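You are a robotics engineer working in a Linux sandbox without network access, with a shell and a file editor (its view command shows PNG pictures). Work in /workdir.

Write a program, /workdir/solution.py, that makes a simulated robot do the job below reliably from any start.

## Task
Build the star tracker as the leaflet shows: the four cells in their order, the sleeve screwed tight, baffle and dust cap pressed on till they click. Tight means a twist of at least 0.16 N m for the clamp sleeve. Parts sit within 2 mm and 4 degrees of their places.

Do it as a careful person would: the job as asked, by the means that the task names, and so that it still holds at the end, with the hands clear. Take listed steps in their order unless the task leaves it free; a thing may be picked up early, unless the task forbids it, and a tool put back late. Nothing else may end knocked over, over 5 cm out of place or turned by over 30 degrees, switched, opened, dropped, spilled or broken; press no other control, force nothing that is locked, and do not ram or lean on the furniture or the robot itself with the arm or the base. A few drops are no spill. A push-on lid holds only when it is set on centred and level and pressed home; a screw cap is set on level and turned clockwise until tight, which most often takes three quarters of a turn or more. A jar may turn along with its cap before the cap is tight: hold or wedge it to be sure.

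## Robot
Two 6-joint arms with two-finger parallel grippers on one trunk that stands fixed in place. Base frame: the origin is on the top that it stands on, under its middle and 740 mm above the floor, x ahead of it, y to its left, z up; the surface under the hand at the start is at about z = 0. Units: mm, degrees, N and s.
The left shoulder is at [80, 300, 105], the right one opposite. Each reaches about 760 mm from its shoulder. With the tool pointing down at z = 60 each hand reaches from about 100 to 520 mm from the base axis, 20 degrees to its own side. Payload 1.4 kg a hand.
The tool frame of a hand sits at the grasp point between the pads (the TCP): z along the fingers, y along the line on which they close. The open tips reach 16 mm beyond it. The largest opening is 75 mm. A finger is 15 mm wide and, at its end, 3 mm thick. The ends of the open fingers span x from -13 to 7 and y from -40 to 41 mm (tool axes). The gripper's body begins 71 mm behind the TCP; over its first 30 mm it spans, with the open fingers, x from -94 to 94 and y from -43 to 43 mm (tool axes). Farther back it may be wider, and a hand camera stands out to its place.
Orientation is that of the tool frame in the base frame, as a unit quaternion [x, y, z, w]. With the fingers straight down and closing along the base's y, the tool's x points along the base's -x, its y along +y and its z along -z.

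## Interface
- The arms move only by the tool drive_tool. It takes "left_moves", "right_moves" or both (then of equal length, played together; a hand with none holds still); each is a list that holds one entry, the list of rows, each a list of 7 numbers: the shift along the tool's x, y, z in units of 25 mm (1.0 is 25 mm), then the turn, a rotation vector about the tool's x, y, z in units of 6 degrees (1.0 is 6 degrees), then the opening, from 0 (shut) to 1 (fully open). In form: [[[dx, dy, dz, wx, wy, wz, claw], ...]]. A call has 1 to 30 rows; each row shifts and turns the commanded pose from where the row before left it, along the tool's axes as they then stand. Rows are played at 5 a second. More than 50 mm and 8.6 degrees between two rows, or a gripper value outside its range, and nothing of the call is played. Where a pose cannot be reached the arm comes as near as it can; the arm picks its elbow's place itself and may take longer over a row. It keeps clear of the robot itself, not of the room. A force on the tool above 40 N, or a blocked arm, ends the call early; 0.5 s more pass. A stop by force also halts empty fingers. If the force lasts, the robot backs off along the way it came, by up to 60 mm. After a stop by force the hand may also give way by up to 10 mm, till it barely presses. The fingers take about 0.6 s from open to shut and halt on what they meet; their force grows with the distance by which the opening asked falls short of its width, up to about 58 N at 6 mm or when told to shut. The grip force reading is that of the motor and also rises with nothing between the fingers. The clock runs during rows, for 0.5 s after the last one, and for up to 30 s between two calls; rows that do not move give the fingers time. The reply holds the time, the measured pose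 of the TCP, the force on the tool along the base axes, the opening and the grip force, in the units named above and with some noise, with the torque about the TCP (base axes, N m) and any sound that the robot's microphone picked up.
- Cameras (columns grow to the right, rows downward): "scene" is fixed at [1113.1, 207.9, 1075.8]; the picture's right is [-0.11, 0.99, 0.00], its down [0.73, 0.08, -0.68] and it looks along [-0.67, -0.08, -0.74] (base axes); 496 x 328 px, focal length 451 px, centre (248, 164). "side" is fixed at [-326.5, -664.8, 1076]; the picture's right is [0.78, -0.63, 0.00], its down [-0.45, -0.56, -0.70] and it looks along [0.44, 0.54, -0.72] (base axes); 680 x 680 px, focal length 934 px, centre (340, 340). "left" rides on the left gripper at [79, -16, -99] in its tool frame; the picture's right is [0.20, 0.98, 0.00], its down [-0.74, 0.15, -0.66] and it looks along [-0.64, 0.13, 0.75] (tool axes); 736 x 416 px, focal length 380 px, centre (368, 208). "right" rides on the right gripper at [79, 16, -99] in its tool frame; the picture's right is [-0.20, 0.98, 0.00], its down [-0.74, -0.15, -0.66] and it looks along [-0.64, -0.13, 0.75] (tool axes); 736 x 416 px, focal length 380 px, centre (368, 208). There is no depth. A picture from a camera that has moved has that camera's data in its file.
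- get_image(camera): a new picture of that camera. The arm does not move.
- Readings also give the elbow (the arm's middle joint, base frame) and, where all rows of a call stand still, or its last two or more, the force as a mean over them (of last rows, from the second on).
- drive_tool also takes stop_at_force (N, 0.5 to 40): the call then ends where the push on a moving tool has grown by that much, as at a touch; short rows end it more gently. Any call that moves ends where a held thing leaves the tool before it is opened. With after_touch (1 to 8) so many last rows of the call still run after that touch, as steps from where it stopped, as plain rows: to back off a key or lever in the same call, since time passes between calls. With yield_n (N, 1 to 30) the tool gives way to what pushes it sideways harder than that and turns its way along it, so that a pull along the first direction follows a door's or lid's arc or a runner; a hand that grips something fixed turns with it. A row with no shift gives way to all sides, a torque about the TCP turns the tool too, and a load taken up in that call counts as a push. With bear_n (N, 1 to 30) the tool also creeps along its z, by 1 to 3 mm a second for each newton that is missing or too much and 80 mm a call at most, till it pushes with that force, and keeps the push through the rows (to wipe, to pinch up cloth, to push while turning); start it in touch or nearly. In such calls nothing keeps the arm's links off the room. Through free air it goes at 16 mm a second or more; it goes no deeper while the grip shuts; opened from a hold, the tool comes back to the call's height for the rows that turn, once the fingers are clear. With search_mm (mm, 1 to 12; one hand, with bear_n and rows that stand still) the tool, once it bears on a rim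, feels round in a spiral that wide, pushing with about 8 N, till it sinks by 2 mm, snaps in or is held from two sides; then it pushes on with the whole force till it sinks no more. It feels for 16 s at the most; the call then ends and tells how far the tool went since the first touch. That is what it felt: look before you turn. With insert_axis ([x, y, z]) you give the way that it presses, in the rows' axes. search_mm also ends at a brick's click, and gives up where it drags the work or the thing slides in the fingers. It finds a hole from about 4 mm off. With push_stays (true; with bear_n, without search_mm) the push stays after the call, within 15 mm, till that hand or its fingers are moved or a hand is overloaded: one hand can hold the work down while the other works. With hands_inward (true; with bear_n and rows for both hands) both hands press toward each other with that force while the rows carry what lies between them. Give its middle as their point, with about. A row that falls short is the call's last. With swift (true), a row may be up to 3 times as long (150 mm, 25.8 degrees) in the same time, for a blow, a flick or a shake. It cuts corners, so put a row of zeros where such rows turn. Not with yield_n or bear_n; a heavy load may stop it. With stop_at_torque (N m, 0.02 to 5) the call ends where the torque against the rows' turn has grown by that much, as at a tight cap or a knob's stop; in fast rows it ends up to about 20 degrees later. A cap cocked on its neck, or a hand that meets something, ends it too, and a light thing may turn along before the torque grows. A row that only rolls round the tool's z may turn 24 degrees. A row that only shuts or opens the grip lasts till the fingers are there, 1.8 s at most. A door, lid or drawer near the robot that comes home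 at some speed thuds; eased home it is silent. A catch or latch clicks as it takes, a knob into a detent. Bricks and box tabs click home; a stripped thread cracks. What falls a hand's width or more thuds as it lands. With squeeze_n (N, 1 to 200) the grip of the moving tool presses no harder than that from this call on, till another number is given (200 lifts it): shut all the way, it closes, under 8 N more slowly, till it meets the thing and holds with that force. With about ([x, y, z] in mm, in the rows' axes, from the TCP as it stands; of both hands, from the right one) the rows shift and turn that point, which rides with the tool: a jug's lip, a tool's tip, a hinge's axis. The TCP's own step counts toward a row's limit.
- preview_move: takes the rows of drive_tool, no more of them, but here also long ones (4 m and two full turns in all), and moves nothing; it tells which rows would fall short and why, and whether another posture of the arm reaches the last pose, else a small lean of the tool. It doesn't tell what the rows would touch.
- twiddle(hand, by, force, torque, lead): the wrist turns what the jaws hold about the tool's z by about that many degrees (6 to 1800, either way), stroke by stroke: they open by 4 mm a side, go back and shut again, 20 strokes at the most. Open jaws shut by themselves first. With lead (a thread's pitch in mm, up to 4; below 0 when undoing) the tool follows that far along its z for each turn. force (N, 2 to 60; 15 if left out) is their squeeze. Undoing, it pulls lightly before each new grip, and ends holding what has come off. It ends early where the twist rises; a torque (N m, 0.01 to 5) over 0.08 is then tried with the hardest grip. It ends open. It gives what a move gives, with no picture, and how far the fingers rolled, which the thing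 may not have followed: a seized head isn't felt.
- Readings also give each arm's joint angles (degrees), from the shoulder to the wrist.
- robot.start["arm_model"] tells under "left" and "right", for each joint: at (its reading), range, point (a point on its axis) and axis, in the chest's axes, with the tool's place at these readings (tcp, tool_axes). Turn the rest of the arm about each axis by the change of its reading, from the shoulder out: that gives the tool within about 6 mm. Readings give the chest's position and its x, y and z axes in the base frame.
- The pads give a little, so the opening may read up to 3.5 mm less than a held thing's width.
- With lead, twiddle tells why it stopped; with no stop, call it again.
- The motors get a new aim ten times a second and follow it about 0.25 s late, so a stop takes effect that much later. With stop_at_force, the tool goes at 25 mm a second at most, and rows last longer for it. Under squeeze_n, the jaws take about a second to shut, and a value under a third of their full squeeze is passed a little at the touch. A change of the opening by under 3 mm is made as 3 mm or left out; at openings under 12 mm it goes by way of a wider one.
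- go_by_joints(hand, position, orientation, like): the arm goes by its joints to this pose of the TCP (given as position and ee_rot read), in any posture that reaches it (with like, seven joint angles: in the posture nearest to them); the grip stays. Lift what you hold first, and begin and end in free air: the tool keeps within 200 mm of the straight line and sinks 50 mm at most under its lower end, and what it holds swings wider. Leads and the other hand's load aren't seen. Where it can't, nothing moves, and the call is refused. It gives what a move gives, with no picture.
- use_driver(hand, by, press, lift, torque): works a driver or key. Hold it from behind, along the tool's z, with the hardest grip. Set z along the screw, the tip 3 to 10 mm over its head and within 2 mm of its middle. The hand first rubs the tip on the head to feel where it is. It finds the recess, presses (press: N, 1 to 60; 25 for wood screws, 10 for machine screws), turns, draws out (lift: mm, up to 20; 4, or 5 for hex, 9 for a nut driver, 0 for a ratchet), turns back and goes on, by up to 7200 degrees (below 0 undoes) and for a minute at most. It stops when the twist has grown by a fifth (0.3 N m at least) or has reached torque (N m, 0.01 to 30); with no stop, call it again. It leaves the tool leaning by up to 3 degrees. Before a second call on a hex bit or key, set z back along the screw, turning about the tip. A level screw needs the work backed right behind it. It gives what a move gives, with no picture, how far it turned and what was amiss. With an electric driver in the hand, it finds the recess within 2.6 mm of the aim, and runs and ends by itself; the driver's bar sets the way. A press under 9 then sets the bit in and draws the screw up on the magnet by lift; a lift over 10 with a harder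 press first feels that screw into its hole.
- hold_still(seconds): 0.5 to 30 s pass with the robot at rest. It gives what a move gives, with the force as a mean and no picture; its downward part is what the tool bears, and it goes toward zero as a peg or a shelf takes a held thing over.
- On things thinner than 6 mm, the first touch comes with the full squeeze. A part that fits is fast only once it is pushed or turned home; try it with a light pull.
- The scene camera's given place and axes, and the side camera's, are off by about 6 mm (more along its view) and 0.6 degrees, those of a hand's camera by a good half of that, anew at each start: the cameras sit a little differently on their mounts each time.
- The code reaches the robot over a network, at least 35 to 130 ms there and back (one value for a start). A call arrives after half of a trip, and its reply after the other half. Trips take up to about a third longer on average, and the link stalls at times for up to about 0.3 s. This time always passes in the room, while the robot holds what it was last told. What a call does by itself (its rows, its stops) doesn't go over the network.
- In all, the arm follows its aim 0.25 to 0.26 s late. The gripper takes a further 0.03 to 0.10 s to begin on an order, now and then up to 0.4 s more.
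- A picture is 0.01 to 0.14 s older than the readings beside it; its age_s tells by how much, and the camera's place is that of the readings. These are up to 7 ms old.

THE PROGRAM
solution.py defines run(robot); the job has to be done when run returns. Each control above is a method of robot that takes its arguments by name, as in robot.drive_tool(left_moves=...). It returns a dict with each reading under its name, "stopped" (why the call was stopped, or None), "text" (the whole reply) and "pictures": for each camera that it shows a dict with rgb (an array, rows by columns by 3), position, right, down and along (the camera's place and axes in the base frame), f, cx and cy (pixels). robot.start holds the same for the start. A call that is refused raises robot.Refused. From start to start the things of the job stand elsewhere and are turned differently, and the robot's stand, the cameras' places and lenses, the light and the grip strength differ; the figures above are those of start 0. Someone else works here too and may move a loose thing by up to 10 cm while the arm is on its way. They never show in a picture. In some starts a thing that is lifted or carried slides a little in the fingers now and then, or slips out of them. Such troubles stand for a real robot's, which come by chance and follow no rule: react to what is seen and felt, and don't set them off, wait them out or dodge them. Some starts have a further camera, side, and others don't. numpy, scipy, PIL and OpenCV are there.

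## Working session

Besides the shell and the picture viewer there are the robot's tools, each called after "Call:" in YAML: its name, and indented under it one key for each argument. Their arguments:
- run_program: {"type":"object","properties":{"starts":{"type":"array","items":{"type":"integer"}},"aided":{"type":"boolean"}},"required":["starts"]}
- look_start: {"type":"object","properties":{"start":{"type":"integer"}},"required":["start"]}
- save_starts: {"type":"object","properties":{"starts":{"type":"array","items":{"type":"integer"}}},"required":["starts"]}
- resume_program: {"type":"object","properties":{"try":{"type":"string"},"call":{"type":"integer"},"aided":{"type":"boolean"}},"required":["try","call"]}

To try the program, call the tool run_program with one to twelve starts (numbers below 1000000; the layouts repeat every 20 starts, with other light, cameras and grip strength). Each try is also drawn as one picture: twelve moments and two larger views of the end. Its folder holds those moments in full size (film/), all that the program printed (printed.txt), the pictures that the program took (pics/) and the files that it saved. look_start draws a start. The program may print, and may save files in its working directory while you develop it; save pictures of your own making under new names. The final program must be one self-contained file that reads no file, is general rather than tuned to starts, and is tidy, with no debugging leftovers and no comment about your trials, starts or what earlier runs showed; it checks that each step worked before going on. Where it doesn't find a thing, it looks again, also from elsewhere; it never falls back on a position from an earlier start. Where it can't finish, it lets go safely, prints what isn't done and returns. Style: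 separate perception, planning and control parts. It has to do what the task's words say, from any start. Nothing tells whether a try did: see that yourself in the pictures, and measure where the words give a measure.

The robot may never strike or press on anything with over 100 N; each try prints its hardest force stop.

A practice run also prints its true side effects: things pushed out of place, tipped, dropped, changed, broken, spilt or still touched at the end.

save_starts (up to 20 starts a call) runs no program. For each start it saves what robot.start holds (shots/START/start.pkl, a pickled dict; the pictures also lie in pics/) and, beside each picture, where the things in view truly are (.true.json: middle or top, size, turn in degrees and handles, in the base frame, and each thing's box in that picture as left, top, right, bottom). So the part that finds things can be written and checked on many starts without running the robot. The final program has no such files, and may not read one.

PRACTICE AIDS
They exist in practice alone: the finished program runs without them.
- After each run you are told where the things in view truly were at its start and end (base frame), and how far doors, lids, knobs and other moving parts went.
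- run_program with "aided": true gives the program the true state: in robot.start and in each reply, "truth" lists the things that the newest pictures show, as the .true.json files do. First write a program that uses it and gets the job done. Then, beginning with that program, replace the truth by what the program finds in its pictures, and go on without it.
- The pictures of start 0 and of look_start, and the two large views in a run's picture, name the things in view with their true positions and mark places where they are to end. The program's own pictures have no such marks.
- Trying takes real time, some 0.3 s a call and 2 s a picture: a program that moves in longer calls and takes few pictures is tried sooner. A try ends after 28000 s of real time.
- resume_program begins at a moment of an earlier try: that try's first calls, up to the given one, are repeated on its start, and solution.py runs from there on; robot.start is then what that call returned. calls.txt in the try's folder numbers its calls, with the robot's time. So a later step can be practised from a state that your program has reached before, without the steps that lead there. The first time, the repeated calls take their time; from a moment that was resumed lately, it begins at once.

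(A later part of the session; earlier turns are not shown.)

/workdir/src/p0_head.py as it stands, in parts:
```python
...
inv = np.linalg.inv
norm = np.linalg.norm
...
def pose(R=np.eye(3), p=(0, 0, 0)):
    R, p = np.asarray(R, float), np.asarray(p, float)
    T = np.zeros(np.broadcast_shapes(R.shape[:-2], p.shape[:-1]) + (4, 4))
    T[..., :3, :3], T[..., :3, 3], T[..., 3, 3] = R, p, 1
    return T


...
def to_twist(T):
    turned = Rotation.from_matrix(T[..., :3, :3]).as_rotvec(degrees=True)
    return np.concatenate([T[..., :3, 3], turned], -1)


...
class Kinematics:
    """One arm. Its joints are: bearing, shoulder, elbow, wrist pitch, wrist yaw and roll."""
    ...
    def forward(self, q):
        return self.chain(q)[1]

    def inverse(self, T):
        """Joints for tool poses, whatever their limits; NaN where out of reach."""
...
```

```bash
cd /workdir; cat src/p0_head.py; cat dev/kin.py; cat dev/proto.py; cat dev/lib.py; cat solution.py
```

```text
"""Builds the star tracker on its jig.

The file has five parts: geometry and arm model, models of the things, perception, planning,
and control with the task on top. Lengths are in mm, angles in degrees, forces in N.
"""
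import cv2
import numpy as np
from scipy.spatial.transform import Rotation

inv = np.linalg.inv
norm = np.linalg.norm


class Trouble(Exception):
    """A step did not work; the caller may look again and repeat it."""


# ======================================================================================
# Geometry and arm model
# ======================================================================================

UP = np.array([0.0, 0.0, 1.0])
TOOL_DOWN = np.diag([-1.0, 1.0, -1.0])


def turn(axis, degrees):
    """Rotation about the axis 0, 1 or 2; takes arrays of angles too."""
    a = np.radians(np.asarray(degrees, float))
    i, j = (axis + 1) % 3, (axis + 2) % 3
    R = np.zeros(a.shape + (3, 3))
    R[..., axis, axis] = 1
    R[..., i, i] = R[..., j, j] = np.cos(a)
    R[..., j, i] = np.sin(a)
    R[..., i, j] = -np.sin(a)
    return R


def pose(R=np.eye(3), p=(0, 0, 0)):
    R, p = np.asarray(R, float), np.asarray(p, float)
    T = np.zeros(np.broadcast_shapes(R.shape[:-2], p.shape[:-1]) + (4, 4))
    T[..., :3, :3], T[..., :3, 3], T[..., 3, 3] = R, p, 1
    return T


def apply(T, points):
    return points @ T[:3, :3].T + T[:3, 3]


def shifted(T, by):
    return pose(T[..., :3, :3], T[..., :3, 3] + by)


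def from_twist(x):
    """Pose from a shift and a rotation vector."""
    return pose(Rotation.from_rotvec(np.array(x[3:], float), degrees=True).as_matrix(), x[:3])


def to_twist(T):
    turned = Rotation.from_matrix(T[..., :3, :3]).as_rotvec(degrees=True)
    return np.concatenate([T[..., :3, 3], turned], -1)


def between(A, B, step=10.0):
    """Poses along the straight line from A to B, without A."""
    x = to_twist(inv(A) @ B)
    n = int(max(1, np.ceil(norm(x[:3]) / step), np.ceil(norm(x[3:]) * 3 / step)))
    return np.array([A @ from_twist(x * i / n) for i in range(1, n + 1)])


def tool_pose(p, heading, tilt=0.0):
    """Fingers down, closing level; a positive tilt points them toward the heading."""
    return pose(turn(2, heading) @ turn(1, -np.asarray(tilt, float)) @ TOOL_DOWN, p)


def bearing(v):
    return np.degrees(np.arctan2(v[..., 1], v[..., 0]))


def angle_between(a, b):
    return np.degrees(np.arctan2(norm(np.cross(a, b)), np.dot(a, b)))


def upright_turn(axis, to=UP):
    """The least rotation that brings the axis onto `to`."""
    w = np.cross(axis, to)
    return from_twist(np.r_[0, 0, 0, w / max(norm(w), 1e-9) * angle_between(axis, to)])[:3, :3]


class Kinematics:
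    """One arm. Its joints are: bearing, shoulder, elbow, wrist pitch, wrist yaw and roll."""

    LIMITS = np.array([[-145, 145], [-88, 118], [2, 175], [-88, 88], [-88, 88], [-118, 118]], float)

    def __init__(self, model, chest):
        point = np.array(model["point"]) + chest
        at = model["at"]
        self.foot = np.r_[point[0, :2], 0.0]
        self.shoulder = np.array([norm(point[1, :2] - point[0, :2]), 0, point[1, 2]])
        self.upper = norm(point[3] - point[1])
        fore = point[4] - point[3]
        self.fore = norm(fore)
        self.fore_bend = angle_between(fore, UP) - at[1] - at[3]
        yaw_axis = np.array(model["axis"][5])
        self.wrist = norm(np.cross(point[4] - point[5], yaw_axis))
        self.hand = norm(np.cross(np.array(model["tcp"]) + chest - point[5], yaw_axis))

    def chain(self, q):
        """The places of shoulder, elbow, pitch joint and yaw joint, and the tool's pose."""
        q = np.asarray(q, float)
        plane = turn(2, q[..., 0])
        pitch = q[..., 1] + q[..., 2] + q[..., 3]
        places = [self.foot + plane @ self.shoulder]
        for length, lean in ((self.upper, q[..., 1]),
                             (self.fore, q[..., 1] + q[..., 2] + self.fore_bend),
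                             (self.wrist, pitch)):
            places.append(places[-1] + length * (plane @ turn(1, lean))[..., 2])
        R = plane @ turn(1, pitch - 180) @ turn(0, q[..., 4]) @ TOOL_DOWN @ turn(2, q[..., 5])
        return places, pose(R, places[-1] + self.hand * R[..., 2])

    def forward(self, q):
        return self.chain(q)[1]

    def inverse(self, T):
        """Joints for tool poses, whatever their limits; NaN where out of reach."""
        centre = T[..., :3, 3] - self.hand * T[..., :3, 2] - self.foot
        azimuth = bearing(centre)
        R = turn(2, -azimuth) @ T[..., :3, :3]
        yaw = np.degrees(np.arcsin(np.clip(R[..., 1, 2], -1, 1)))
        pitch = np.degrees(np.arctan2(R[..., 0, 2], R[..., 2, 2])) % 360
        rest = np.swapaxes(turn(1, pitch - 180) @ turn(0, yaw) @ TOOL_DOWN, -1, -2) @ R
        out = norm(centre[..., :2], axis=-1) - self.shoulder[0] - self.wrist * np.sin(np.radians(pitch))
        high = centre[..., 2] - self.shoulder[2] - self.wrist * np.cos(np.radians(pitch))
        with np.errstate(invalid="ignore"):
            bend = np.arccos((out ** 2 + high ** 2 - self.upper ** 2 - self.fore ** 2)
                             / (2 * self.upper * self.fore))
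        lean = np.degrees(np.arctan2(out, high) - np.arctan2(self.fore * np.sin(bend),
                                                             self.upper + self.fore * np.cos(bend)))
        elbow = np.degrees(bend) - self.fore_bend
        return np.stack([azimuth, lean, elbow, pitch - lean - elbow, yaw, bearing(rest[..., 0])], -1)

    def jacobian(self, q):
        """Shift (mm) and turn (degrees) of the tool in the base frame for a degree of each joint."""
        T, moved = self.forward(q), self.forward(q + 0.01 * np.eye(6))
        return to_twist(pose(moved[:, :3, :3] @ T[:3, :3].T, moved[:, :3, 3] - T[:3, 3])).T / 0.01

    def margin(self, q):
        """Degrees left to the nearest end of a joint; very low where out of reach."""
        left = np.minimum(q - self.LIMITS[:, 0], self.LIMITS[:, 1] - q).min(-1)
        return np.nan_to_num(left, nan=-999.0)
import numpy as np
from scipy.spatial.transform import Rotation as Rot
def rotv(v): return Rot.from_rotvec(v).as_matrix()
def pose(R,p):
    T=np.eye(4);T[:3,:3]=R;T[:3,3]=p;return T
J=[0,1,3,4,5,6]
class Kin:
    def __init__(s,m,chest=(0,0,105)):
        s.q0=np.array(m['at'])[J];s.rng=np.array(m['range'])[J]
        s.pt=np.array(m['point'])[J]+chest;ax=np.array(m['axis'])[J];s.ax=ax/np.linalg.norm(ax,axis=1)[:,None]
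        u,_,vt=np.linalg.svd(np.array(m['tool_axes']).T)
        s.T0=pose(u@vt,np.array(m['tcp'])+chest)
    def chain(s,q):
        T=np.eye(4);out=[]
        for i in range(6):
            out.append((T[:3,:3]@s.pt[i]+T[:3,3],T[:3,:3]@s.ax[i]))
            R=rotv(s.ax[i]*np.radians(q[i]-s.q0[i]))
            T=T@pose(R,s.pt[i]-R@s.pt[i])
        return T@s.T0,out
    def fk(s,q): return s.chain(q)[0]
    def jac(s,q):
        T,o=s.chain(q)
        return T,np.array([np.r_[np.cross(a,T[:3,3]-p),a] for p,a in o]).T
    def ik(s,T,q=None,lim=True):
        q=s.q0.copy() if q is None else np.array(q,float)
        W=np.array([1,1,1,200,200,200.])
        for it in range(60):
            F,Jm=s.jac(q)
            e=np.r_[T[:3,3]-F[:3,3],Rot.from_matrix(T[:3,:3]@F[:3,:3].T).as_rotvec()]*W
            if np.linalg.norm(e)<0.02:break
            A=Jm*W[:,None]
            dq=np.degrees(np.linalg.solve(A.T@A+25*np.eye(6),A.T@e))
            dq*=min(1,25/np.abs(dq).max())
            q=q+dq
            if lim:q=np.clip(q,s.rng[:,0],s.rng[:,1])
        return q,np.linalg.norm(e)
import sys,pickle;sys.path[:0]=['/workdir/dev','/workdir/src']
from p0_head import *
from lib import Log
np.set_printoptions(suppress=True,linewidth=170,precision=1)
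ST=pickle.load(open('/workdir/shots/8/start.pkl','rb'));CAL=pickle.load(open('/workdir/dev/cal8.pkl','rb'))
FR=np.array([.4,1.2,1.1,1.3,1.15,.85])
class Arm:
    def __init__(s,R,side):
        s.R=R;s.side=side;s.kin=Kinematics(ST['arm_model'][side],np.array([0,0,105.]));sg=1 if side=='left' else -1
        s.off=CAL[side][0][:6]*[-sg,1,1,1,sg,-sg];s.X=from_twist(CAL[side][0][6:])@CAL[side][1]
        s.cmd=s.q();s.lag={1:FR.copy(),-1:-FR.copy()};s.claw=1.;s.dir=np.zeros(6)
    def q(s):
        r=s.R.last;T=pose(Rotation.from_quat(r[s.side+'_ee_rot']).as_matrix(),r[s.side+'_position']);sg=1 if s.side=='left' else -1
        q=(np.array(r[s.side+'_joint angles'])[[0,1,3,4,5,6]]-[0,0,0,0,90,0])*[-sg,1,1,1,sg,-sg];F=s.kin.forward(q)
        e=to_twist(pose(T[:3,:3]@F[:3,:3].T,T[:3,3]-F[:3,3]));w=1/np.array([.1,.1,.1,.12,.12,.12])
        return q+np.linalg.lstsq(np.vstack([s.kin.jacobian(q)*w[:,None],np.eye(6)/.07]),np.r_[e*w,np.zeros(6)],rcond=None)[0]
    def T(s): return s.kin.forward(s.q()+s.off)
    def send(s,qs,**k):
        rows=[]
        for q in qs:
            for n in range(1,400):
                Ts=s.kin.forward(np.linspace(s.cmd,q,n+1));d=to_twist(inv(Ts[:-1])@Ts[1:])
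                if norm(d[:,:3],axis=1).max()<42 and norm(d[:,3:],axis=1).max()<8:break
            rows+=[[*map(float,x[:3]/25),*map(float,x[3:]/6),float(s.claw)] for x in d];s.cmd=q
        for i in range(0,len(rows),30):
            r=s.R.drive_tool(**{s.side+'_moves':[rows[i:i+30]]},**k)
            if r['stopped']:print('STOP',r['stopped'],s.R.tag);s.cmd=s.q();s.dir[:]=0;return r
            if 'sound' in r['text'] or 'click' in r['text']:print([l for l in r['text'].split('\n') if 'sound' in l or 'click' in l])
        return r
    def learn(s,q0,sg):
        q=s.q();s.dir=np.where(sg!=0,sg,s.dir)
        for d in(1,-1): s.lag[d]=np.where((sg==d)&((q-q0)*d>.2),np.clip(s.cmd-q,d*FR-1.5,d*FR+1.5),s.lag[d])
    def follow(s,qs,learn=True,rest=2,**k):
        q0=at=s.q();lag=s.cmd-at;sg=np.zeros(6);out=[];tol=.2
        for q in qs:
            mv=np.abs(q-at)>tol;sg=np.where(mv,np.sign(q-at),sg);at=np.where(mv,q,at);lag=np.where(sg>0,s.lag[1],np.where(sg<0,s.lag[-1],lag));out.append(at+lag)
        if s.kin.margin(np.array(out)).min()<0: print('LIMIT',s.R.tag,np.array(out)[s.kin.margin(np.array(out)).argmin()])
        r=s.send(out+[out[-1]]*rest,**k)
        if learn and not r['stopped']: s.learn(q0,sg)
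        else: s.dir=np.where(sg!=0,sg,s.dir)
        return r
    def nudge(s,dq,learn=True):
        q0=s.q();sg=np.sign(dq);lag=np.where(sg>0,s.lag[1],s.lag[-1]);now=s.cmd-q0
        c=np.where(sg==0,s.cmd,np.where(sg==s.dir,s.cmd+dq,q0+dq+now+.9*(lag-now)))
        r=s.send([c]*3)
        if learn and not r['stopped']: s.learn(q0,sg)
        else: s.dir=np.where(sg!=0,sg,s.dir)
    def err(s,T,G=np.eye(4)):
        A=s.T()@G;B=T@G;return to_twist(pose(B[:3,:3]@A[:3,:3].T,B[:3,3]-A[:3,3]))
    def fine(s,T,tol=(.5,.5,1.2,1.,1.,3),n=8,G=np.eye(4),dbg=False):
        w=1/np.array(tol)
        for i in range(n):
            e=s.err(T,G)*w
            if dbg:print('   e',e/w,s.dir)
            if max(norm(e[:2]),abs(e[2]),norm(e[3:5]),abs(e[5]))<1:break
            Jm=s.kin.jacobian(s.q()+s.off);Jm[:3]+=np.cross(np.radians(Jm[3:].T),s.T()[:3,:3]@G[:3,3]).T;Jm*=w[:,None];best=None
            for m in range(1,64):
                u=np.array([m>>j&1 for j in range(6)],bool);dq=np.zeros(6);dq[u]=np.linalg.lstsq(Jm[:,u],e,rcond=None)[0]
                sig=np.where(np.sign(dq)==s.dir,.08,.16)*u;c=norm(e-Jm@dq)**2+((sig*norm(Jm,axis=0))**2).sum()
                if best is None or c<best[0]:best=(c,dq)
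            if dbg:print('      dq',best[1].round(2).tolist())
            s.nudge(best[1])
        return i,s.err(T,G)
    def lower(s,mm):
        dq=np.zeros(6);dq[1]=-mm/s.kin.jacobian(s.q())[2,1];s.nudge(dq,False)
    def joint(s,T,**k): return s.follow([s.kin.inverse(T)-s.off],**k)
    def line(s,T,step=10,**k): return s.follow(s.kin.inverse(between(s.T(),T,step))-s.off,**k)
    def settle(s,T,n=4,tol=.6):
        for i in range(n):
            e=to_twist(inv(T)@s.T())
            if norm(e[:3])<tol and norm(e[3:])<.5:break
            s.joint(T)
        return to_twist(inv(T)@s.T())
    def grip(s,c,**k): s.claw=c;s.send([s.cmd],**k);return s.send([s.cmd]*2)
    def pic(s,tag=None):
        if tag is not None:s.R.tag=tag
        return s.R.get_image(camera=s.side)['pictures'][s.side]
    def az(s,p): return float(bearing(np.array(p,float)-s.kin.foot))
    def park(s): s.joint(tool_pose(s.kin.foot+[200,0,165],0,8))
    def state(s,name=None):
        r=s.R.last;o=f"{s.R.tag} {s.side} p{s.T()[:3,3]} F{r[s.side+'_ft_force']} M{r[s.side+'_moment']} gap {r[s.side+'_finger_gap']} gf {r[s.side+'_gripper_force']}"
        if name: t=truth(s.R,name);o+=f" | {t['centre']} tilt {t['tilt']} yaw {t['yaw']} z{t['foot_top_z']}"
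        print(o)
def truth(R,name): return [t for t in R.log[-1][2]['truth'] if name in t['name']][0]
import sys,pickle,numpy as np
sys.path.insert(0,'/workdir/dev')
from kin import *
DOWN=np.diag([-1.,1,-1])
def Rz(d): return rotv([0,0,np.radians(d)])
def Ry(d): return rotv([0,np.radians(d),0])
def Rx(d): return rotv([np.radians(d),0,0])
def tool(p,az=0,tilt=0,roll=0): return pose(Rz(az)@Ry(-tilt)@DOWN@Rz(roll),p)
class Log:
    """wraps robot, logs all calls"""
    def __init__(s,robot):
        s._r=robot;s.start=robot.start;s.Refused=robot.Refused;s.log=[('start',{},robot.start)];s.last=robot.start;s.tag=None
    def __getattr__(s,n):
        f=getattr(s._r,n)
        def g(**k):
            r=f(**k);r['tag']=s.tag;s.log.append((n,k,r))
            if 'left_position' in r:s.last=r
            return r
        return g
    def save(s): pickle.dump(s.log,open('log.pkl','wb'))
class Arm:
    def __init__(s,robot,side):
        s.r=robot;s.side=side;s.kin=Kin(robot.start['arm_model'][side]) if 'arm_model' in robot.start else Kin(pickle.load(open('/workdir/shots/8/start.pkl','rb'))['arm_model'][side]);s.claw=1.
        s.cmd=s.meas();s.base=np.array([60,300 if side=='left' else -300,0.])
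    def meas(s): r=s.r.last;return pose(Rot.from_quat(r[s.side+'_ee_rot']).as_matrix(),r[s.side+'_position'])
    def q(s): return np.array(s.r.last[s.side+'_joint angles'])[J]
    def az(s,p): return np.degrees(np.arctan2(p[1]-s.base[1],p[0]-s.base[0]))
    def rows(s,Ts):
        out=[]
        for T in Ts:
            D=np.linalg.inv(s.cmd)@T
            out.append([*(D[:3,3]/25),*(np.degrees(Rot.from_matrix(D[:3,:3]).as_rotvec())/6),s.claw]);s.cmd=T
        return [[float(x) for x in r] for r in out]
    def play(s,Ts,**k):
        for i in range(0,len(Ts),30): r=s.r.drive_tool(**{s.side+'_moves':[s.rows(Ts[i:i+30])]},**k)
        return r
    def line(s,T,mm=30,deg=7,**k):
        A=s.cmd;w=Rot.from_matrix(A[:3,:3].T@T[:3,:3]).as_rotvec();d=T[:3,3]-A[:3,3]
        n=int(max(1,np.ceil(np.linalg.norm(d)/mm),np.ceil(np.degrees(np.linalg.norm(w))/deg)))
        return s.play([pose(A[:3,:3]@rotv(w*i/n),A[:3,3]+d*i/n) for i in range(1,n+1)],**k)
    def joint(s,T):
        q0,_=s.kin.ik(s.cmd,s.q());q1,e=s.kin.ik(T,q0)
        if e>0.5: print('unreach',T[:3,3],e)
        for n in range(1,200):
            Ts=[s.cmd]+[s.kin.fk(q0+(q1-q0)*i/n) for i in range(1,n+1)]
            if all(np.linalg.norm(a[:3,3]-b[:3,3])<35 and Rot.from_matrix(a[:3,:3].T@b[:3,:3]).magnitude()<np.radians(8) for a,b in zip(Ts,Ts[1:])):break
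        return s.play(Ts[1:])
    def hold(s,n=1,**k): return s.play([s.cmd]*n,**k)
    def grip(s,c,n=1,**k): s.claw=c;return s.hold(n,**k)
    def pic(s): return s.r.get_image(camera=s.side)['pictures'][s.side]
    def err(s):
        D=np.linalg.inv(s.cmd)@s.meas()
        return (s.meas()[:3,3]-s.cmd[:3,3]).round(1),np.degrees(Rot.from_matrix(D[:3,:3]).as_rotvec()).round(1)
import sys;sys.path.insert(0,'/workdir/dev')
from proto import *
def run(robot):
    sys.stdout=open('out.txt','w',buffering=1)
    R=Log(robot)
    try:
        L=Arm(R,'left');Q=Arm(R,'right');B=np.array([280,20,0.])
        L.park();Q.park()
        top=62
        for name,h,A,O in[('filter',17,Q,L),('thick',25,L,Q),('aperture',16,L,Q),('thin',20,L,Q)]:
          for tr in range(2):
            c=np.array(truth(R,name)['centre'][:2]+[0.]);az=A.az(c)+(45 if name=='aperture' else 0);zt=h+5 if h<20 else h+2;A.claw=1
            A.joint(tool_pose(c+[0,0,120],az,8));A.line(tool_pose(c+[0,0,zt+35],az,8),25);A.pic(name+' above')
            A.line(tool_pose(c+[0,0,zt],az,8));print(A.fine(tool_pose(c+[0,0,zt],az,8),(1.2,1.2,1.5,1.5,1.5,4)))
            A.grip(0,squeeze_n=40);A.state(name)
            A.line(shifted(A.T(),[0,0,top+15]),20);A.pic(name+' held');G=inv(A.T())@pose(p=np.array(truth(R,name)['centre'])-[0,0,h/2])
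            az=A.az(B);G0=tool_pose(B,az,8);G0=shifted(G0,B+[0,0,top-5]-(G0@G)[:3,3])
            A.joint(shifted(G0,[0,0,22]))
            if R.last[A.side+'_finger_gap']<30: A.park();continue
            A.line(shifted(G0,[0,0,8]));print(A.fine(shifted(G0,[0,0,8]),G=G,dbg=name=='filter'));A.pic(name+' hover');A.state(name)
            for dz in(4,4,4): A.lower(dz);A.state(name)
            A.pic(name+' down')
            A.grip(.8);A.line(shifted(G0,[0,0,30]));A.pic(name+' left');A.state(name);A.claw=1;A.park()
            top+=h-5
            break
    finally: R.save()
```

View /workdir/start0/pics/000_side.png

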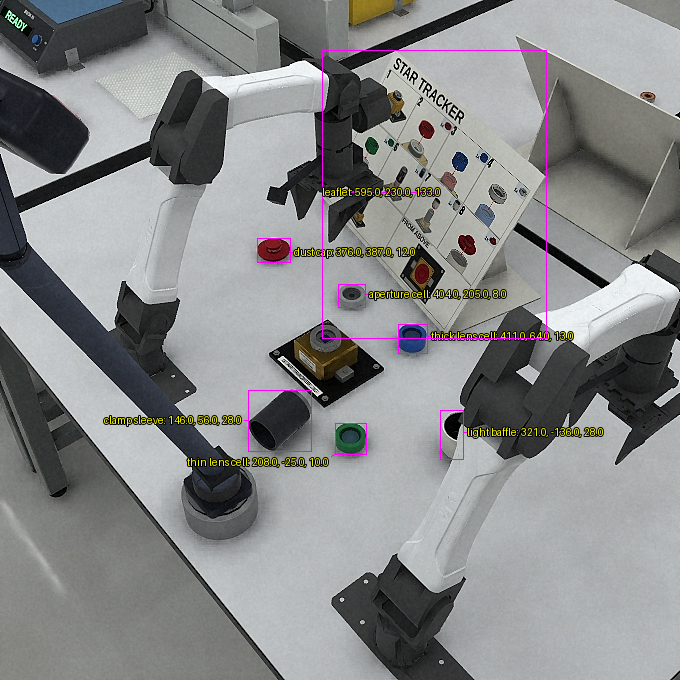

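```bash
cd /workdir; python3 -c "
import pickle,numpy as np
np.set_printoptions(suppress=True,precision=3,linewidth=160)
for k in (0,8,13):
  s=pickle.load(open(f'shots/{k}/start.pkl','rb'))
  print(k,list(s.keys()) if k==0 else '')
  for side in ('left','right'):
    m=s['arm_model'][side]
    print(side)
    for kk,v in m.items(): print(kk,np.array(v).tolist())
    if k: break
"; cat dev/geo.py; cat dev/mont.py
```

```text
0 ['stopped', 'text', 't', 'left_position', 'left_ee_rot', 'left_ft_force', 'left_moment', 'left_finger_gap', 'left_gripper_force', 'left_joint angles', 'left_elbow', 'right_position', 'right_ee_rot', 'right_ft_force', 'right_moment', 'right_finger_gap', 'right_gripper_force', 'right_joint angles', 'right_elbow', 'chest position', 'chest axes', 'pictures', 'arm_model']
left
at [0.58, 24.83, 0.0, 76.46, 78.66, 88.69, 1.11]
range [[-148.0, 173.0], [-88.0, 118.0], [0.0, 0.0], [2.0, 175.0], [-88.0, 88.0], [2.0, 178.0], [-118.0, 118.0]]
point [[60.0, 300.0, -40.9], [80.0, 299.8, 0.0], [80.0, 299.8, 0.0], [190.9, 298.6, 239.6], [442.9, 296.1, 250.5], [482.4, 295.7, 176.5], [443.0, 295.3, 141.2]]
axis [[0.0, 0.0, -1.0], [0.0102, 0.9999, 0.0], [0.0, 0.0, 0.0], [0.0102, 0.9999, 0.0], [0.0102, 0.9999, 0.0], [0.9999, -0.0102, 0.0009], [-0.0007, 0.0229, 0.9997]]
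slides [False, False, False, False, False, False, False]
tcp [399.1, 291.9, 10.2]
tool_axes [[-1.0, -0.0092, -0.0005], [-0.0091, 0.9997, -0.0229], [0.0007, -0.0229, -0.9997]]
right
at [0.51, 25.6, 0.0, 73.74, 80.84, 89.1, 0.98]
range [[-148.0, 173.0], [-88.0, 118.0], [0.0, 0.0], [2.0, 175.0], [-88.0, 88.0], [2.0, 178.0], [-118.0, 118.0]]
point [[60.0, -300.0, -40.9], [80.0, -299.8, 0.0], [80.0, -299.8, 0.0], [194.1, -298.8, 238.1], [445.6, -296.5, 257.6], [484.8, -296.2, 183.4], [445.2, -296.0, 148.3]]
axis [[0.0, 0.0, 1.0], [-0.009, 1.0, 0.0], [0.0, 0.0, 0.0], [-0.009, 1.0, 0.0], [-0.009, 1.0, 0.0], [-1.0, -0.009, 0.0031], [-0.0032, 0.0158, -0.9999]]
slides [False, False, False, False, False, False, False]
tcp [400.8, -293.6, 17.4]
tool_axes [[-1.0, 0.0082, 0.0033], [0.0083, 0.9998, 0.0157], [-0.0032, 0.0158, -0.9999]]
8 
left
at [0.65, 24.81, 0.0, 76.38, 78.48, 88.79, 1.13]
range [[-148.0, 173.0], [-88.0, 118.0], [0.0, 0.0], [2.0, 175.0], [-88.0, 88.0], [2.0, 178.0], [-118.0, 118.0]]
point [[60.0, 300.0, -40.9], [80.0, 299.7, 0.0], [80.0, 299.7, 0.0], [190.8, 298.5, 239.7], [442.7, 295.7, 251.0], [482.7, 295.2, 177.2], [443.4, 294.9, 141.7]]
axis [[0.0, 0.0, -1.0], [0.0113, 0.9999, 0.0], [0.0, 0.0, 0.0], [0.0113, 0.9999, 0.0], [0.0113, 0.9999, 0.0], [0.9999, -0.0113, 0.0057], [-0.0054, 0.0211, 0.9998]]
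slides [False, False, False, False, False, False, False]
tcp [400.1, 291.8, 10.5]
tool_axes [[-1.0, -0.0085, -0.0052], [-0.0084, 0.9997, -0.0212], [0.0054, -0.0211, -0.9998]]
13 
left
at [0.49, 24.74, 0.0, 76.35, 78.48, 88.62, 0.84]
range [[-148.0, 173.0], [-88.0, 118.0], [0.0, 0.0], [2.0, 175.0], [-88.0, 88.0], [2.0, 178.0], [-118.0, 118.0]]
point [[60.0, 300.0, -40.9], [80.0, 299.8, 0.0], [80.0, 299.8, 0.0], [190.5, 298.9, 239.8], [442.4, 296.7, 251.6], [482.5, 296.4, 177.9], [443.2, 295.9, 142.3]]
axis [[0.0, 0.0, -1.0], [0.0085, 1.0, 0.0], [0.0, 0.0, 0.0], [0.0085, 1.0, 0.0], [0.0085, 1.0, 0.0], [0.9999, -0.0085, 0.0076], [-0.0074, 0.0241, 0.9997]]
slides [False, False, False, False, False, False, False]
tcp [400.2, 292.5, 11.0]
tool_axes [[-1.0, -0.0061, -0.0073], [-0.006, 0.9997, -0.0241], [0.0074, -0.0241, -0.9997]]
import sys;sys.path.insert(0,'/workdir/dev')
from kin import *
from mont import *
from lib import Rz,Ry,Rx,tool
import cv2
inv=np.linalg.inv
def camT(p):
    u,_,vt=np.linalg.svd(np.c_[p['right'],p['down'],p['along']]);return pose(u@vt,p['position'])
def toolT(r,side): return pose(Rot.from_quat(r[side+'_ee_rot']).as_matrix(),r[side+'_position'])
def ap(T,P): return P@T[:3,:3].T+T[:3,3]
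def proj(p,C,P):
    q=(P-C[:3,3])@C[:3,:3];z=np.maximum(q[...,2:],1);return q[...,:2]/z*p['f']+[p['cx']-.5,p['cy']-.5]
def back(p,C,uv,z):
    uv=np.array(uv,float);d=np.concatenate([(uv-[p['cx']-.5,p['cy']-.5])/p['f'],np.ones(uv.shape[:-1]+(1,))],-1)@C[:3,:3].T
    return C[:3,3]+d*((z-C[2,3])/d[...,2:])
def circ(r,z,n=72):
    t=np.linspace(0,2*np.pi,n,endpoint=False);return np.c_[r*np.cos(t),r*np.sin(t),t*0+z]
def gam(im): return (255*(im/255.)**0.6).astype(np.uint8)
def blobs(im):
    h=cv2.cvtColor(cv2.GaussianBlur(im,(0,0),1),cv2.COLOR_RGB2HSV);H,S,V=h[...,0],h[...,1],h[...,2];out=[]
    for n,m in dict(red=(H<6)|(H>168),green=(H>55)&(H<88),blue=(H>100)&(H<120)).items():
        m=(m&(S>150)&(V>35)).astype(np.uint8)
        cs,_=cv2.findContours(m,cv2.RETR_EXTERNAL,cv2.CHAIN_APPROX_NONE)
        for c in cs:
            x,y,w,hh=cv2.boundingRect(c)
            if cv2.contourArea(c)>300 and x>1 and y>1 and x+w<735 and y+hh<415:
                M=cv2.moments(cv2.convexHull(c));out.append((n,np.array([M['m10'],M['m01']])/M['m00'],M['m00']))
    return out
import sys,pickle,numpy as np,cv2
from PIL import Image
def pics(run):
    log=pickle.load(open(f'/workdir/runs/{run}/log.pkl','rb'));out=[];last=None
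    for i,(n,k,r) in enumerate(log):
        if 'left_position' in r:last=r
        if n=='get_image':
            for c,p in r['pictures'].items(): out.append(dict(p,cam=c,read=last,truth=r.get('truth'),tag=r.get('tag'),i=i))
    return out
def mont(ims,cols,scale=1,fn='/workdir/dev/v/a.png',labels=None):
    h=int(max(i.shape[0] for i in ims)*scale);w=int(max(i.shape[1] for i in ims)*scale)
    o=np.zeros((h*((len(ims)+cols-1)//cols),w*cols,3),np.uint8)
    for i,im in enumerate(ims):
        im=cv2.resize(im,None,fx=scale,fy=scale,interpolation=cv2.INTER_AREA if scale<1 else cv2.INTER_CUBIC)[:h,:w].copy()
        if labels: cv2.putText(im,str(labels[i]),(3,12),0,0.45,(255,255,0),1)
        o[i//cols*h:i//cols*h+im.shape[0],i%cols*w:i%cols*w+im.shape[1]]=im
    Image.fromarray(o).save(fn)
if __name__=='__main__':
    import glob
    run=glob.glob(f'/workdir/runs/{sys.argv[1]}*')[0].split('/')[-1]
    P=pics(run);idx=eval(sys.argv[2]) if sys.argv[2]!='all' else range(len(P));idx=[i for i in idx if i<len(P)]
    mont([P[i]['rgb'] for i in idx],int(sys.argv[3]),float(sys.argv[4]),labels=[f"{i} {P[i]['tag']}" for i in idx])
```

```bash
cd /workdir; cat dev/fit.py; cat dev/ba.py
```

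```text
import sys;sys.path.insert(0,'/workdir/dev')
from geo import *
from scipy.optimize import least_squares
from scipy.ndimage import map_coordinates
class Shape:
    def __init__(s,tubes=(),circles=(),walls=(),segs=(),boxes=()):
        s.tubes,s.circles,s.walls,s.segs,s.boxes=list(tubes),list(circles),list(walls),list(segs),list(boxes)
    def samples(s,eye,n=60):
        P=[];Tn=[];I=[];k=0
        for r,z in s.circles:
            t=np.linspace(0,2*np.pi,n,endpoint=False);P.append(np.c_[r*np.cos(t),r*np.sin(t),t*0+z]);Tn.append(np.c_[-np.sin(t),np.cos(t),t*0]);I.append(np.full(n,k));k+=1
        d=np.hypot(*eye[:2]);a=np.arctan2(eye[1],eye[0])
        for r,z0,z1,m in s.walls:
            for sg in(-1,1):
                b=a+sg*np.arccos(min(1,r/d));z=z0+(z1-z0)*(np.arange(m)+.5)/m
                P.append(np.c_[z*0+r*np.cos(b),z*0+r*np.sin(b),z]);Tn.append(np.tile([0,0,-sg*1.],(m,1)));I.append(np.full(m,k))
            k+=1
        for a,b,m in s.segs:
            a=np.array(a,float);b=np.array(b,float);u=(np.arange(m)+1)/(m+1);P.append(a+u[:,None]*(b-a));Tn.append(np.tile((b-a)/np.linalg.norm(b-a),(m,1)));I.append(np.full(m,k));k+=1
        return np.vstack(P),np.vstack(Tn),np.concatenate(I)
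    def hides(s,eye,P,eps=0.25):
        D=P-eye;L=np.linalg.norm(D,axis=1);D=D/L[:,None];hid=np.zeros(len(P),bool);D=np.where(np.abs(D)<1e-9,1e-9,D)
        a=D[:,0]**2+D[:,1]**2;b=D[:,:2]@eye[:2]
        def cyl(r):
            q=b*b-a*(eye[:2]@eye[:2]-r*r);w=np.sqrt(np.maximum(q,0));return (-b-w)/a,(-b+w)/a
        for ri,ro,z0,z1 in s.tubes:
            ta,tb=(z0+eps-eye[2])/D[:,2],(z1-eps-eye[2])/D[:,2];o0,o1=cyl(ro-eps)
            t0=np.maximum(np.maximum(np.minimum(ta,tb),o0),0);t1=np.minimum(np.minimum(np.maximum(ta,tb),o1),L)
            h=t1>t0
            if ri>0: i0,i1=cyl(ri+eps);h&=(t0<i0)|(t1>i1)
            hid|=h
        for lo,hi in s.boxes:
            ta,tb=(np.array(lo)+eps-eye)/D,(np.array(hi)-eps-eye)/D
            hid|=np.minimum(np.maximum(ta,tb).min(1),L)>np.maximum(np.minimum(ta,tb).max(1),0)
        return hid
def prep(p):
    if 'g' not in p: p['g']=cv2.GaussianBlur(np.sqrt(p['rgb'].astype(np.float32)/255),(0,0),0.6)
    return p['g']
def search(p,uv,tn,W,thr=0.012):
    g=prep(p);nn=np.c_[tn[:,1],-tn[:,0]];s=np.arange(-W-1,W+1.01,0.5)
    pr=0
    for o in(-2,-1,0,1,2):
        X=(uv[:,None]+s[None,:,None]*nn[:,None]+o*tn[:,None]).astype(np.float32);pr=pr+cv2.remap(g,X[...,0],X[...,1],cv2.INTER_LINEAR,borderMode=cv2.BORDER_REPLICATE)/5
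    G=np.sqrt(((pr[:,2:]-pr[:,:-2])**2).mean(-1));s=s[1:-1]
    pk=(G[:,1:-1]>=G[:,:-2])&(G[:,1:-1]>G[:,2:])&(G[:,1:-1]>thr)
    sc=pk*np.sqrt(G[:,1:-1])*np.exp(-.5*(s[1:-1]/(W*.6))**2);j=sc.argmax(1)+1;i=np.arange(len(uv));ok=sc.max(1)>0
    a,b,c=G[i,j-1],G[i,j],G[i,j+1];off=s[j]+0.5*np.clip(0.5*(a-c)/np.minimum(a-2*b+c,-1e-9),-1,1)
    return off,ok,b,nn
def fmask(side):
    m=np.zeros((416,736),np.uint8)
    for poly in ([(255,138),(272,138),(268,190),(222,416),(60,416),(28,352),(60,310),(215,200)],[(466,176),(484,176),(510,215),(610,335),(650,416),(360,416),(370,392),(438,392),(448,225)]):
        cv2.fillPoly(m,[np.array(poly,np.int32)],1)
    m=cv2.dilate(m,np.ones((17,17),np.uint8))
    return m if side=='left' else m[:,::-1]
def visible(p,C,objs,k,mask=None,n=60):
    sh,T=objs[k];P,Tn,I=sh.samples(ap(inv(T),C[:3,3]),n);Pw=ap(T,P);hid=np.zeros(len(P),bool)
    for s2,T2 in objs: Ti=inv(T2);hid|=s2.hides(ap(Ti,C[:3,3]),ap(Ti,Pw))
    uv=proj(p,C,Pw);tn=proj(p,C,ap(T,P+0.1*Tn))-uv;tn/=np.linalg.norm(tn,axis=1)[:,None]+1e-12
    h,w=p['rgb'].shape[:2];ok=~hid&(uv[:,0]>4)&(uv[:,1]>4)&(uv[:,0]<w-5)&(uv[:,1]<h-5)&((Pw-C[:3,3])@C[:3,2]>20)
    if mask is not None: ok&=mask[np.clip(uv[:,1].astype(int),0,h-1),np.clip(uv[:,0].astype(int),0,w-1)]==0
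    return ok,uv,tn,I
def draw(p,C,objs,mask=None,z=1,n=120):
    im=cv2.resize(gam(p['rgb']),None,fx=z,fy=z,interpolation=cv2.INTER_CUBIC)
    for k in range(len(objs)):
        ok,uv,tn,I=visible(p,C,objs,k,mask,n)
        for u in uv[ok]: 
            x,y=((u+.5)*z-.5).round().astype(int);im[y,x]=(255,255,0) if z<3 else (0,255,0)
    return im
def delta(x): return pose(rotv(np.radians(x[3:6])),x[:3])
def ortho(p,C,z,c,half,res,yaw=0):
    u=np.arange(-half,half,res);X,Y=np.meshgrid(u,-u);P=np.stack([X,Y,X*0],-1)@Rz(yaw).T+[c[0],c[1],z];uv=proj(p,C,P).astype(np.float32)
    return cv2.remap(gam(p['rgb']),uv[...,0],uv[...,1],cv2.INTER_CUBIC)
import sys;sys.path.insert(0,'/workdir/dev')
from fit import *
def rect(x0,x1,y0,y1,z,m): c=[(x0,y0,z),(x1,y0,z),(x1,y1,z),(x0,y1,z)];return [(c[i],c[(i+1)%4],m) for i in range(4)]
def dot(x,y,z,r,n=8): c=[(x+r*np.cos(t),y+r*np.sin(t),z) for t in np.arange(n+1)*2*np.pi/n];return [(c[i],c[i+1],1) for i in range(n)]
G0=dict(px=60,py=70,pz=6,hz=48,hh=35,ch=2,sx=30,sr=2,mR=23,mz=60,mr=15,mc=1,fz=54,se=7,l0=-57,l1=-45,ly=50,cR=22.5,cs=5,cr=15,cc=1,bR=29,bz=56,br=26,bs=8,kR=29,kz=11,kr=14,kt=23,f=380.3,cx=368,cy=208)
def jig(g,fine=True):
    px,py,pz,hz,h,ch=g['px'],g['py'],g['pz'],g['hz'],g['hh'],g['ch']
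    segs=rect(-px,px,-py,py,pz,16)+rect(-px,px,-py,py,0,16)+rect(-h,h,-h,h,hz-ch,12)+rect(-g['se'],g['se'],-g['se'],g['se'],g['fz'],5)+rect(g['l0'],g['l1'],-g['ly'],g['ly'],pz,8)
    cs=[(g['mR'],g['mz']),(g['mR'],hz),(g['mr'],g['mz']-g['mc'])]
    if fine:
        segs+=rect(-h+ch,h-ch,-h+ch,h-ch,hz,12)
        for a in(-1,1):
            for b in(-1,1): segs+=dot(a*g['sx'],b*g['sx'],hz,g['sr'])
        cs+=[(g['mr']+g['mc'],g['mz'])]
    return Shape([(g['mr']+g['mc'],g['mR'],hz,g['mz']),(g['mr'],g['mR'],hz,g['mz']-g['mc'])],cs,[(g['mR'],hz,g['mz'],4)],segs,[((-px,-py,-1),(px,py,pz)),((-h,-h,0),(h,h,hz-ch)),((-h+ch,-h+ch,0),(h-ch,h-ch,hz)),((-13,-50,0),(13,50,20))])
def cell(g,h): return Shape([(g['cr']+g['cc'],g['cR'],g['cs'],h)],[(g['cR'],h),(g['cR'],g['cs'])],[(g['cR'],g['cs'],h,4)])
def shapes(g): return {'jig':jig(g),'filter cell':cell(g,17),'thick lens cell':cell(g,25),'thin lens cell':cell(g,20),'aperture cell':cell(g,16),
  'light baffle':Shape([(g['br'],g['bR'],g['bs'],g['bz'])],[(g['bR'],g['bz']),(g['br'],g['bz']-1)],[(g['bR'],g['bs']+4,g['bz'],8)]),
  'dust cap':Shape([(0,g['kR'],g['kz']-3,g['kz']),(0,g['kr'],g['kz'],g['kt'])],[(g['kR'],g['kz']),(g['kr'],g['kt'])])}
def match(p,C,objs,W,thr=0.02):
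    D=[];m=fmask(p['cam'])
    for k,(sh,T) in enumerate(objs):
        ok,uv,tn,I=visible(p,C,objs,k,m)
        if ok.sum()<5:continue
        off,g,s,nn=search(p,uv[ok],tn[ok],W,thr);D.append((k,np.where(ok)[0][g],(uv[ok]+off[:,None]*nn)[g],nn[g],I[ok][g]))
    return D
def campose(p,C,objs,Ws,C0=None):
    C0=C if C0 is None else C0
    for W in Ws:
        D=match(p,C,objs,W)
        if not D:return C,0,9
        Pw=np.vstack([ap(objs[k][1],objs[k][0].samples(ap(inv(objs[k][1]),C[:3,3]))[0][i]) for k,i,*_ in D]);U=np.vstack([d[2] for d in D]);N=np.vstack([d[3] for d in D])
        r=least_squares(lambda x:np.r_[((proj(p,C@delta(x),Pw)-U)*N).sum(1),x[:3]/3,x[3:]],np.zeros(6),loss='cauchy',f_scale=W/4);C=C@delta(r.x)
    return C,len(U),np.median(np.abs(r.fun))
def sensor(p,C,c):
    im=cv2.GaussianBlur(p['rgb'],(0,0),1.5).astype(float);m=((im[...,2]>1.8*im[...,0])&(im[...,2]>1.7*im[...,1])&(im[...,2]>20)).astype(np.uint8)
    n,l,st,ce=cv2.connectedComponentsWithStats(m);u=proj(p,C,c);cand=[ce[i] for i in range(1,n) if st[i,4]>60 and np.linalg.norm(ce[i]-u)<60]
    return min(cand,key=lambda a:np.linalg.norm(a-u)) if cand else None
if __name__=='__main__':
    P=pics('004_start8');g=dict(G0);S=shapes(g);names=list(S)
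    pos={t['name']:np.array(t['centre'][:2]+[0.]) for t in P[0]['truth']};pos['jig']=np.array([281,19,-1.]);pos0={k:v.copy() for k,v in pos.items()}
    TT=lambda v:pose(Rz(v[2]),[v[0],v[1],0])
    objs=[(S[n],TT(pos[n])) for n in names];V=[]
    for i,p in enumerate(P):
        C=camT(p);u=sensor(p,C,np.array([281,19,54.]))
        if u is None:continue
        x=least_squares(lambda x:np.r_[proj(p,C@delta(x),np.array([281,19,54.]))-u,x[:3]/8,x[3:]/2],np.zeros(6)).x;C=C@delta(x)
        C,n,e=campose(p,C,objs,(16,12,10,8,6,5,4,3));print(i,n,round(e,2),end='; ');V.append([i,C])
    keys=[k for k in g if k not in('cx','cy','cR','cr','cc')]
    for W in(4,3,3,2,2,1.5,1.5):
        S=shapes(g);objs=[(S[n],TT(pos[n])) for n in names];M=[match(dict(P[i],f=g['f']),C,objs,W) for i,C in V]
        def res(x,only=None):
            gg=dict(g);gg.update(zip(keys,x[:len(keys)]));S=shapes(gg);o=len(keys);ps=x[o:o+3*len(names)].reshape(-1,3);o+=3*len(names);out=[]
            for j,((i,C),D) in enumerate(zip(V,M)):
                C=C@delta(x[o+6*j:o+6*j+6]);p=dict(f=gg['f'],cx=gg['cx'],cy=gg['cy'])
                for k,idx,U,N,I in D:
                    T=TT(ps[k]);out.append(((proj(p,C,ap(T,S[names[k]].samples(ap(inv(T),C[:3,3]))[0][idx]))-U)*N).sum(1))
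            return np.r_[np.concatenate(out),((ps[1:]-[pos0[n] for n in names[1:]])*5).ravel(),(x[:len(keys)]-[G0[k] for k in keys])*.3]
        x=np.r_[[g[k] for k in keys],np.ravel([pos[n] for n in names]),np.zeros(6*len(V))];ng=len(keys)+3*len(names)
        rows=np.concatenate([np.full(sum(len(d[1]) for d in D),j) for j,D in enumerate(M)])
        r0=res(x);Jm=np.zeros((len(r0),len(x)))
        for a in range(ng): d=np.zeros(len(x));d[a]=1e-3;Jm[:,a]=(res(x+d)-r0)/1e-3
        for a in range(6): d=np.zeros(len(x));d[ng+a::6]=1e-3;Jm[np.arange(len(rows)),ng+6*rows+a]=((res(x+d)-r0)/1e-3)[:len(rows)]
        dx=np.zeros(len(x))
        for it in range(8):
            w=1/(1+((r0+Jm@dx)/(W/4))**2);w[len(rows):]=1;dx=-np.linalg.solve(Jm.T@(Jm*w[:,None])+1e-3*np.eye(len(x)),Jm.T@(w*r0))
        x=x+dx;g.update(zip(keys,x[:len(keys)]));pos.update(zip(names,x[len(keys):ng].reshape(-1,3)))
        for j,v in enumerate(V): v[1]=v[1]@delta(x[ng+6*j:ng+6*j+6])
        print(W,np.median(np.abs(res(x*np.r_[np.ones(ng),np.zeros(6*len(V))]))),{k:round(float(v),2) for k,v in g.items()} if W<2 else '',pos['jig'])
    pickle.dump((g,pos,V),open('/workdir/dev/ba8.pkl','wb'))
    S=shapes(g);objs=[(S[n],TT(pos[n])) for n in names];Cs=dict(V)
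    mont([draw(dict(P[i],f=g['f']),Cs[i],objs,fmask(P[i]['cam']),2)[:600,300:1150] for i in(7,10,14,25,27,31)],2)
    for i,C in V:
        p=P[i];Tr=toolT(p['read'],p['cam']);X=inv(Tr)@camT(p);Tt=C@inv(X);E=inv(Tr)@Tt
        print(i,p['tag'],'tool axes',E[:3,3].round(1),np.degrees(Rot.from_matrix(E[:3,:3]).as_rotvec()).round(2),'world',(Tt[:3,3]-Tr[:3,3]).round(1))
```

```bash
cd /workdir; python3 - <<'E'
s=open('src/p0_head.py').read()
s=s.replace('''        self.hand = norm(np.cross(np.array(model["tcp"]) + chest - point[5], yaw_axis))
''','''        centre = point[5] + yaw_axis * (yaw_axis @ (point[4] - point[5]))
        self.hand = np.array(model["tool_axes"]) @ (np.array(model["tcp"]) + chest - centre) * [1, 0, 1]
''')
s=s.replace("places[-1] + self.hand * R[..., 2])","places[-1] + R @ self.hand)")
s=s.replace("centre = T[..., :3, 3] - self.hand * T[..., :3, 2] - self.foot","centre = T[..., :3, 3] - T[..., :3, :3] @ self.hand - self.foot")
open('src/p0_head.py','w').write(s)
E
cat > dev/t11.py <<'E'
import sys,pickle;sys.path[:0]=['/workdir/dev','/workdir/src']
from p0_head import *
np.set_printoptions(suppress=True,precision=2,linewidth=160)
for k in range(0,20,4):
  s=pickle.load(open(f'/workdir/shots/{k}/start.pkl','rb'))
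  for side in('left','right'):
    K=Kinematics(s['arm_model'][side],np.array([0,0,105.]));print(k,side,K.foot,K.shoulder,round(K.upper,2),round(K.fore,2),round(K.fore_bend,2),round(K.wrist,2),K.hand)
log=pickle.load(open('/workdir/runs/004_start8/log.pkl','rb'))
s=log[0][2]
for side in('left','right'):
    K=Kinematics(s['arm_model'][side],np.array([0,0,105.]));sg=1 if side=='left' else -1;E=[];Q=[]
    for n,k,r in log:
        if 'left_position' not in r: continue
        T=pose(Rotation.from_quat(r[side+'_ee_rot']).as_matrix(),r[side+'_position'])
        q=(np.array(r[side+'_joint angles'])[[0,1,3,4,5,6]]-[0,0,0,0,90,0])*[-sg,1,1,1,sg,-sg]
        E.append(to_twist(inv(K.forward(q))@T));Q.append(K.inverse(T)-q)
    print(np.mean(E,0),np.std(E,0),np.mean(Q,0),np.std(Q,0))
E
python3 dev/t11.py
```

```text
0 left [ 60. 300.   0.] [ 20.   0. 105.] 264.02 252.25 -13.77 74.03 [ 43.99   0.   166.28]
0 right [  60. -300.    0.] [ 20.   0. 105.] 264.03 252.27 -13.77 74.08 [ 44.04  -0.   166.29]
4 left [ 60. 300.   0.] [ 20.   0. 105.] 264.07 252.26 -13.75 74.01 [ 44.03  -0.   166.32]
4 right [  60. -300.    0.] [ 20.   0. 105.] 264.03 252.25 -13.77 74.07 [ 44.03  -0.   166.28]
8 left [ 60. 300.   0.] [ 20.   0. 105.] 264.07 252.17 -13.76 74.03 [ 43.92   0.   166.29]
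8 right [  60. -300.    0.] [ 20.   0. 105.] 264.04 252.23 -13.75 74.01 [ 44.01   0.   166.25]
12 left [ 60. 300.   0.] [ 20.   0. 105.] 264.04 252.26 -13.74 73.97 [ 43.95   0.   166.32]
12 right [  60. -300.    0.] [ 20.   0. 105.] 264.07 252.21 -13.75 74.02 [ 43.97   0.   166.26]
16 left [ 60. 300.   0.] [ 20.   0. 105.] 264.07 252.27 -13.73 73.95 [ 44.08  -0.   166.33]
16 right [  60. -300.    0.] [ 20.   0. 105.] 264.03 252.17 -13.76 74.01 [ 43.92   0.   166.33]
[ 0.09  0.01 -0.04  0.   -0.    0.01] [0.23 0.18 0.21 0.06 0.06 0.05] [ 0.   -0.02  0.01  0.01 -0.    0.02] [0.05 0.06 0.07 0.06 0.06 0.07]
[-0.09  0.1  -0.   -0.02  0.04  0.02] [0.23 0.16 0.16 0.05 0.08 0.04] [ 0.    0.06 -0.08  0.06  0.02  0.02] [0.03 0.09 0.12 0.1  0.05 0.04]
```

Call:
run_program:
  starts: [8]
  aided: true

```text
start 8: the program ran to its end; ended at 149 s after 117 calls; force stops 0; side effects: none; picture: runs/009_start8/film.png
truly, at the start (base frame, mm): filter cell middle [157.0, -86.0, 9.0], turned -26.0 degrees; thick lens cell middle [305.0, 164.0, 13.0], turned 146.0 degrees; aperture cell middle [67.0, 104.0, 8.0], turned 106.0 degrees; thin lens cell middle [227.0, 153.0, 10.0], turned 166.0 degrees; clamp sleeve middle [437.0, -13.0, 28.0], turned 167.0 degrees; light baffle middle [342.0, -121.0, 28.0], turned -145.0 degrees; dust cap middle [254.0, 371.0, 12.0], turned -12.0 degrees; leaflet middle [608.0, -14.0, 133.0], turned -91.0 degrees
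truly, at the end (base frame, mm): filter cell middle [280.0, 20.0, 66.0], turned -35.0 degrees; thick lens cell middle [280.0, 20.0, 82.0], turned 124.0 degrees; aperture cell middle [281.0, 21.0, 97.0], turned 96.0 degrees; thin lens cell middle [281.0, 21.0, 110.0], turned 155.0 degrees; clamp sleeve middle [437.0, -13.0, 28.0], turned 167.0 degrees; light baffle middle [342.0, -121.0, 28.0], turned -145.0 degrees; dust cap middle [254.0, 371.0, 12.0], turned -12.0 degrees
```

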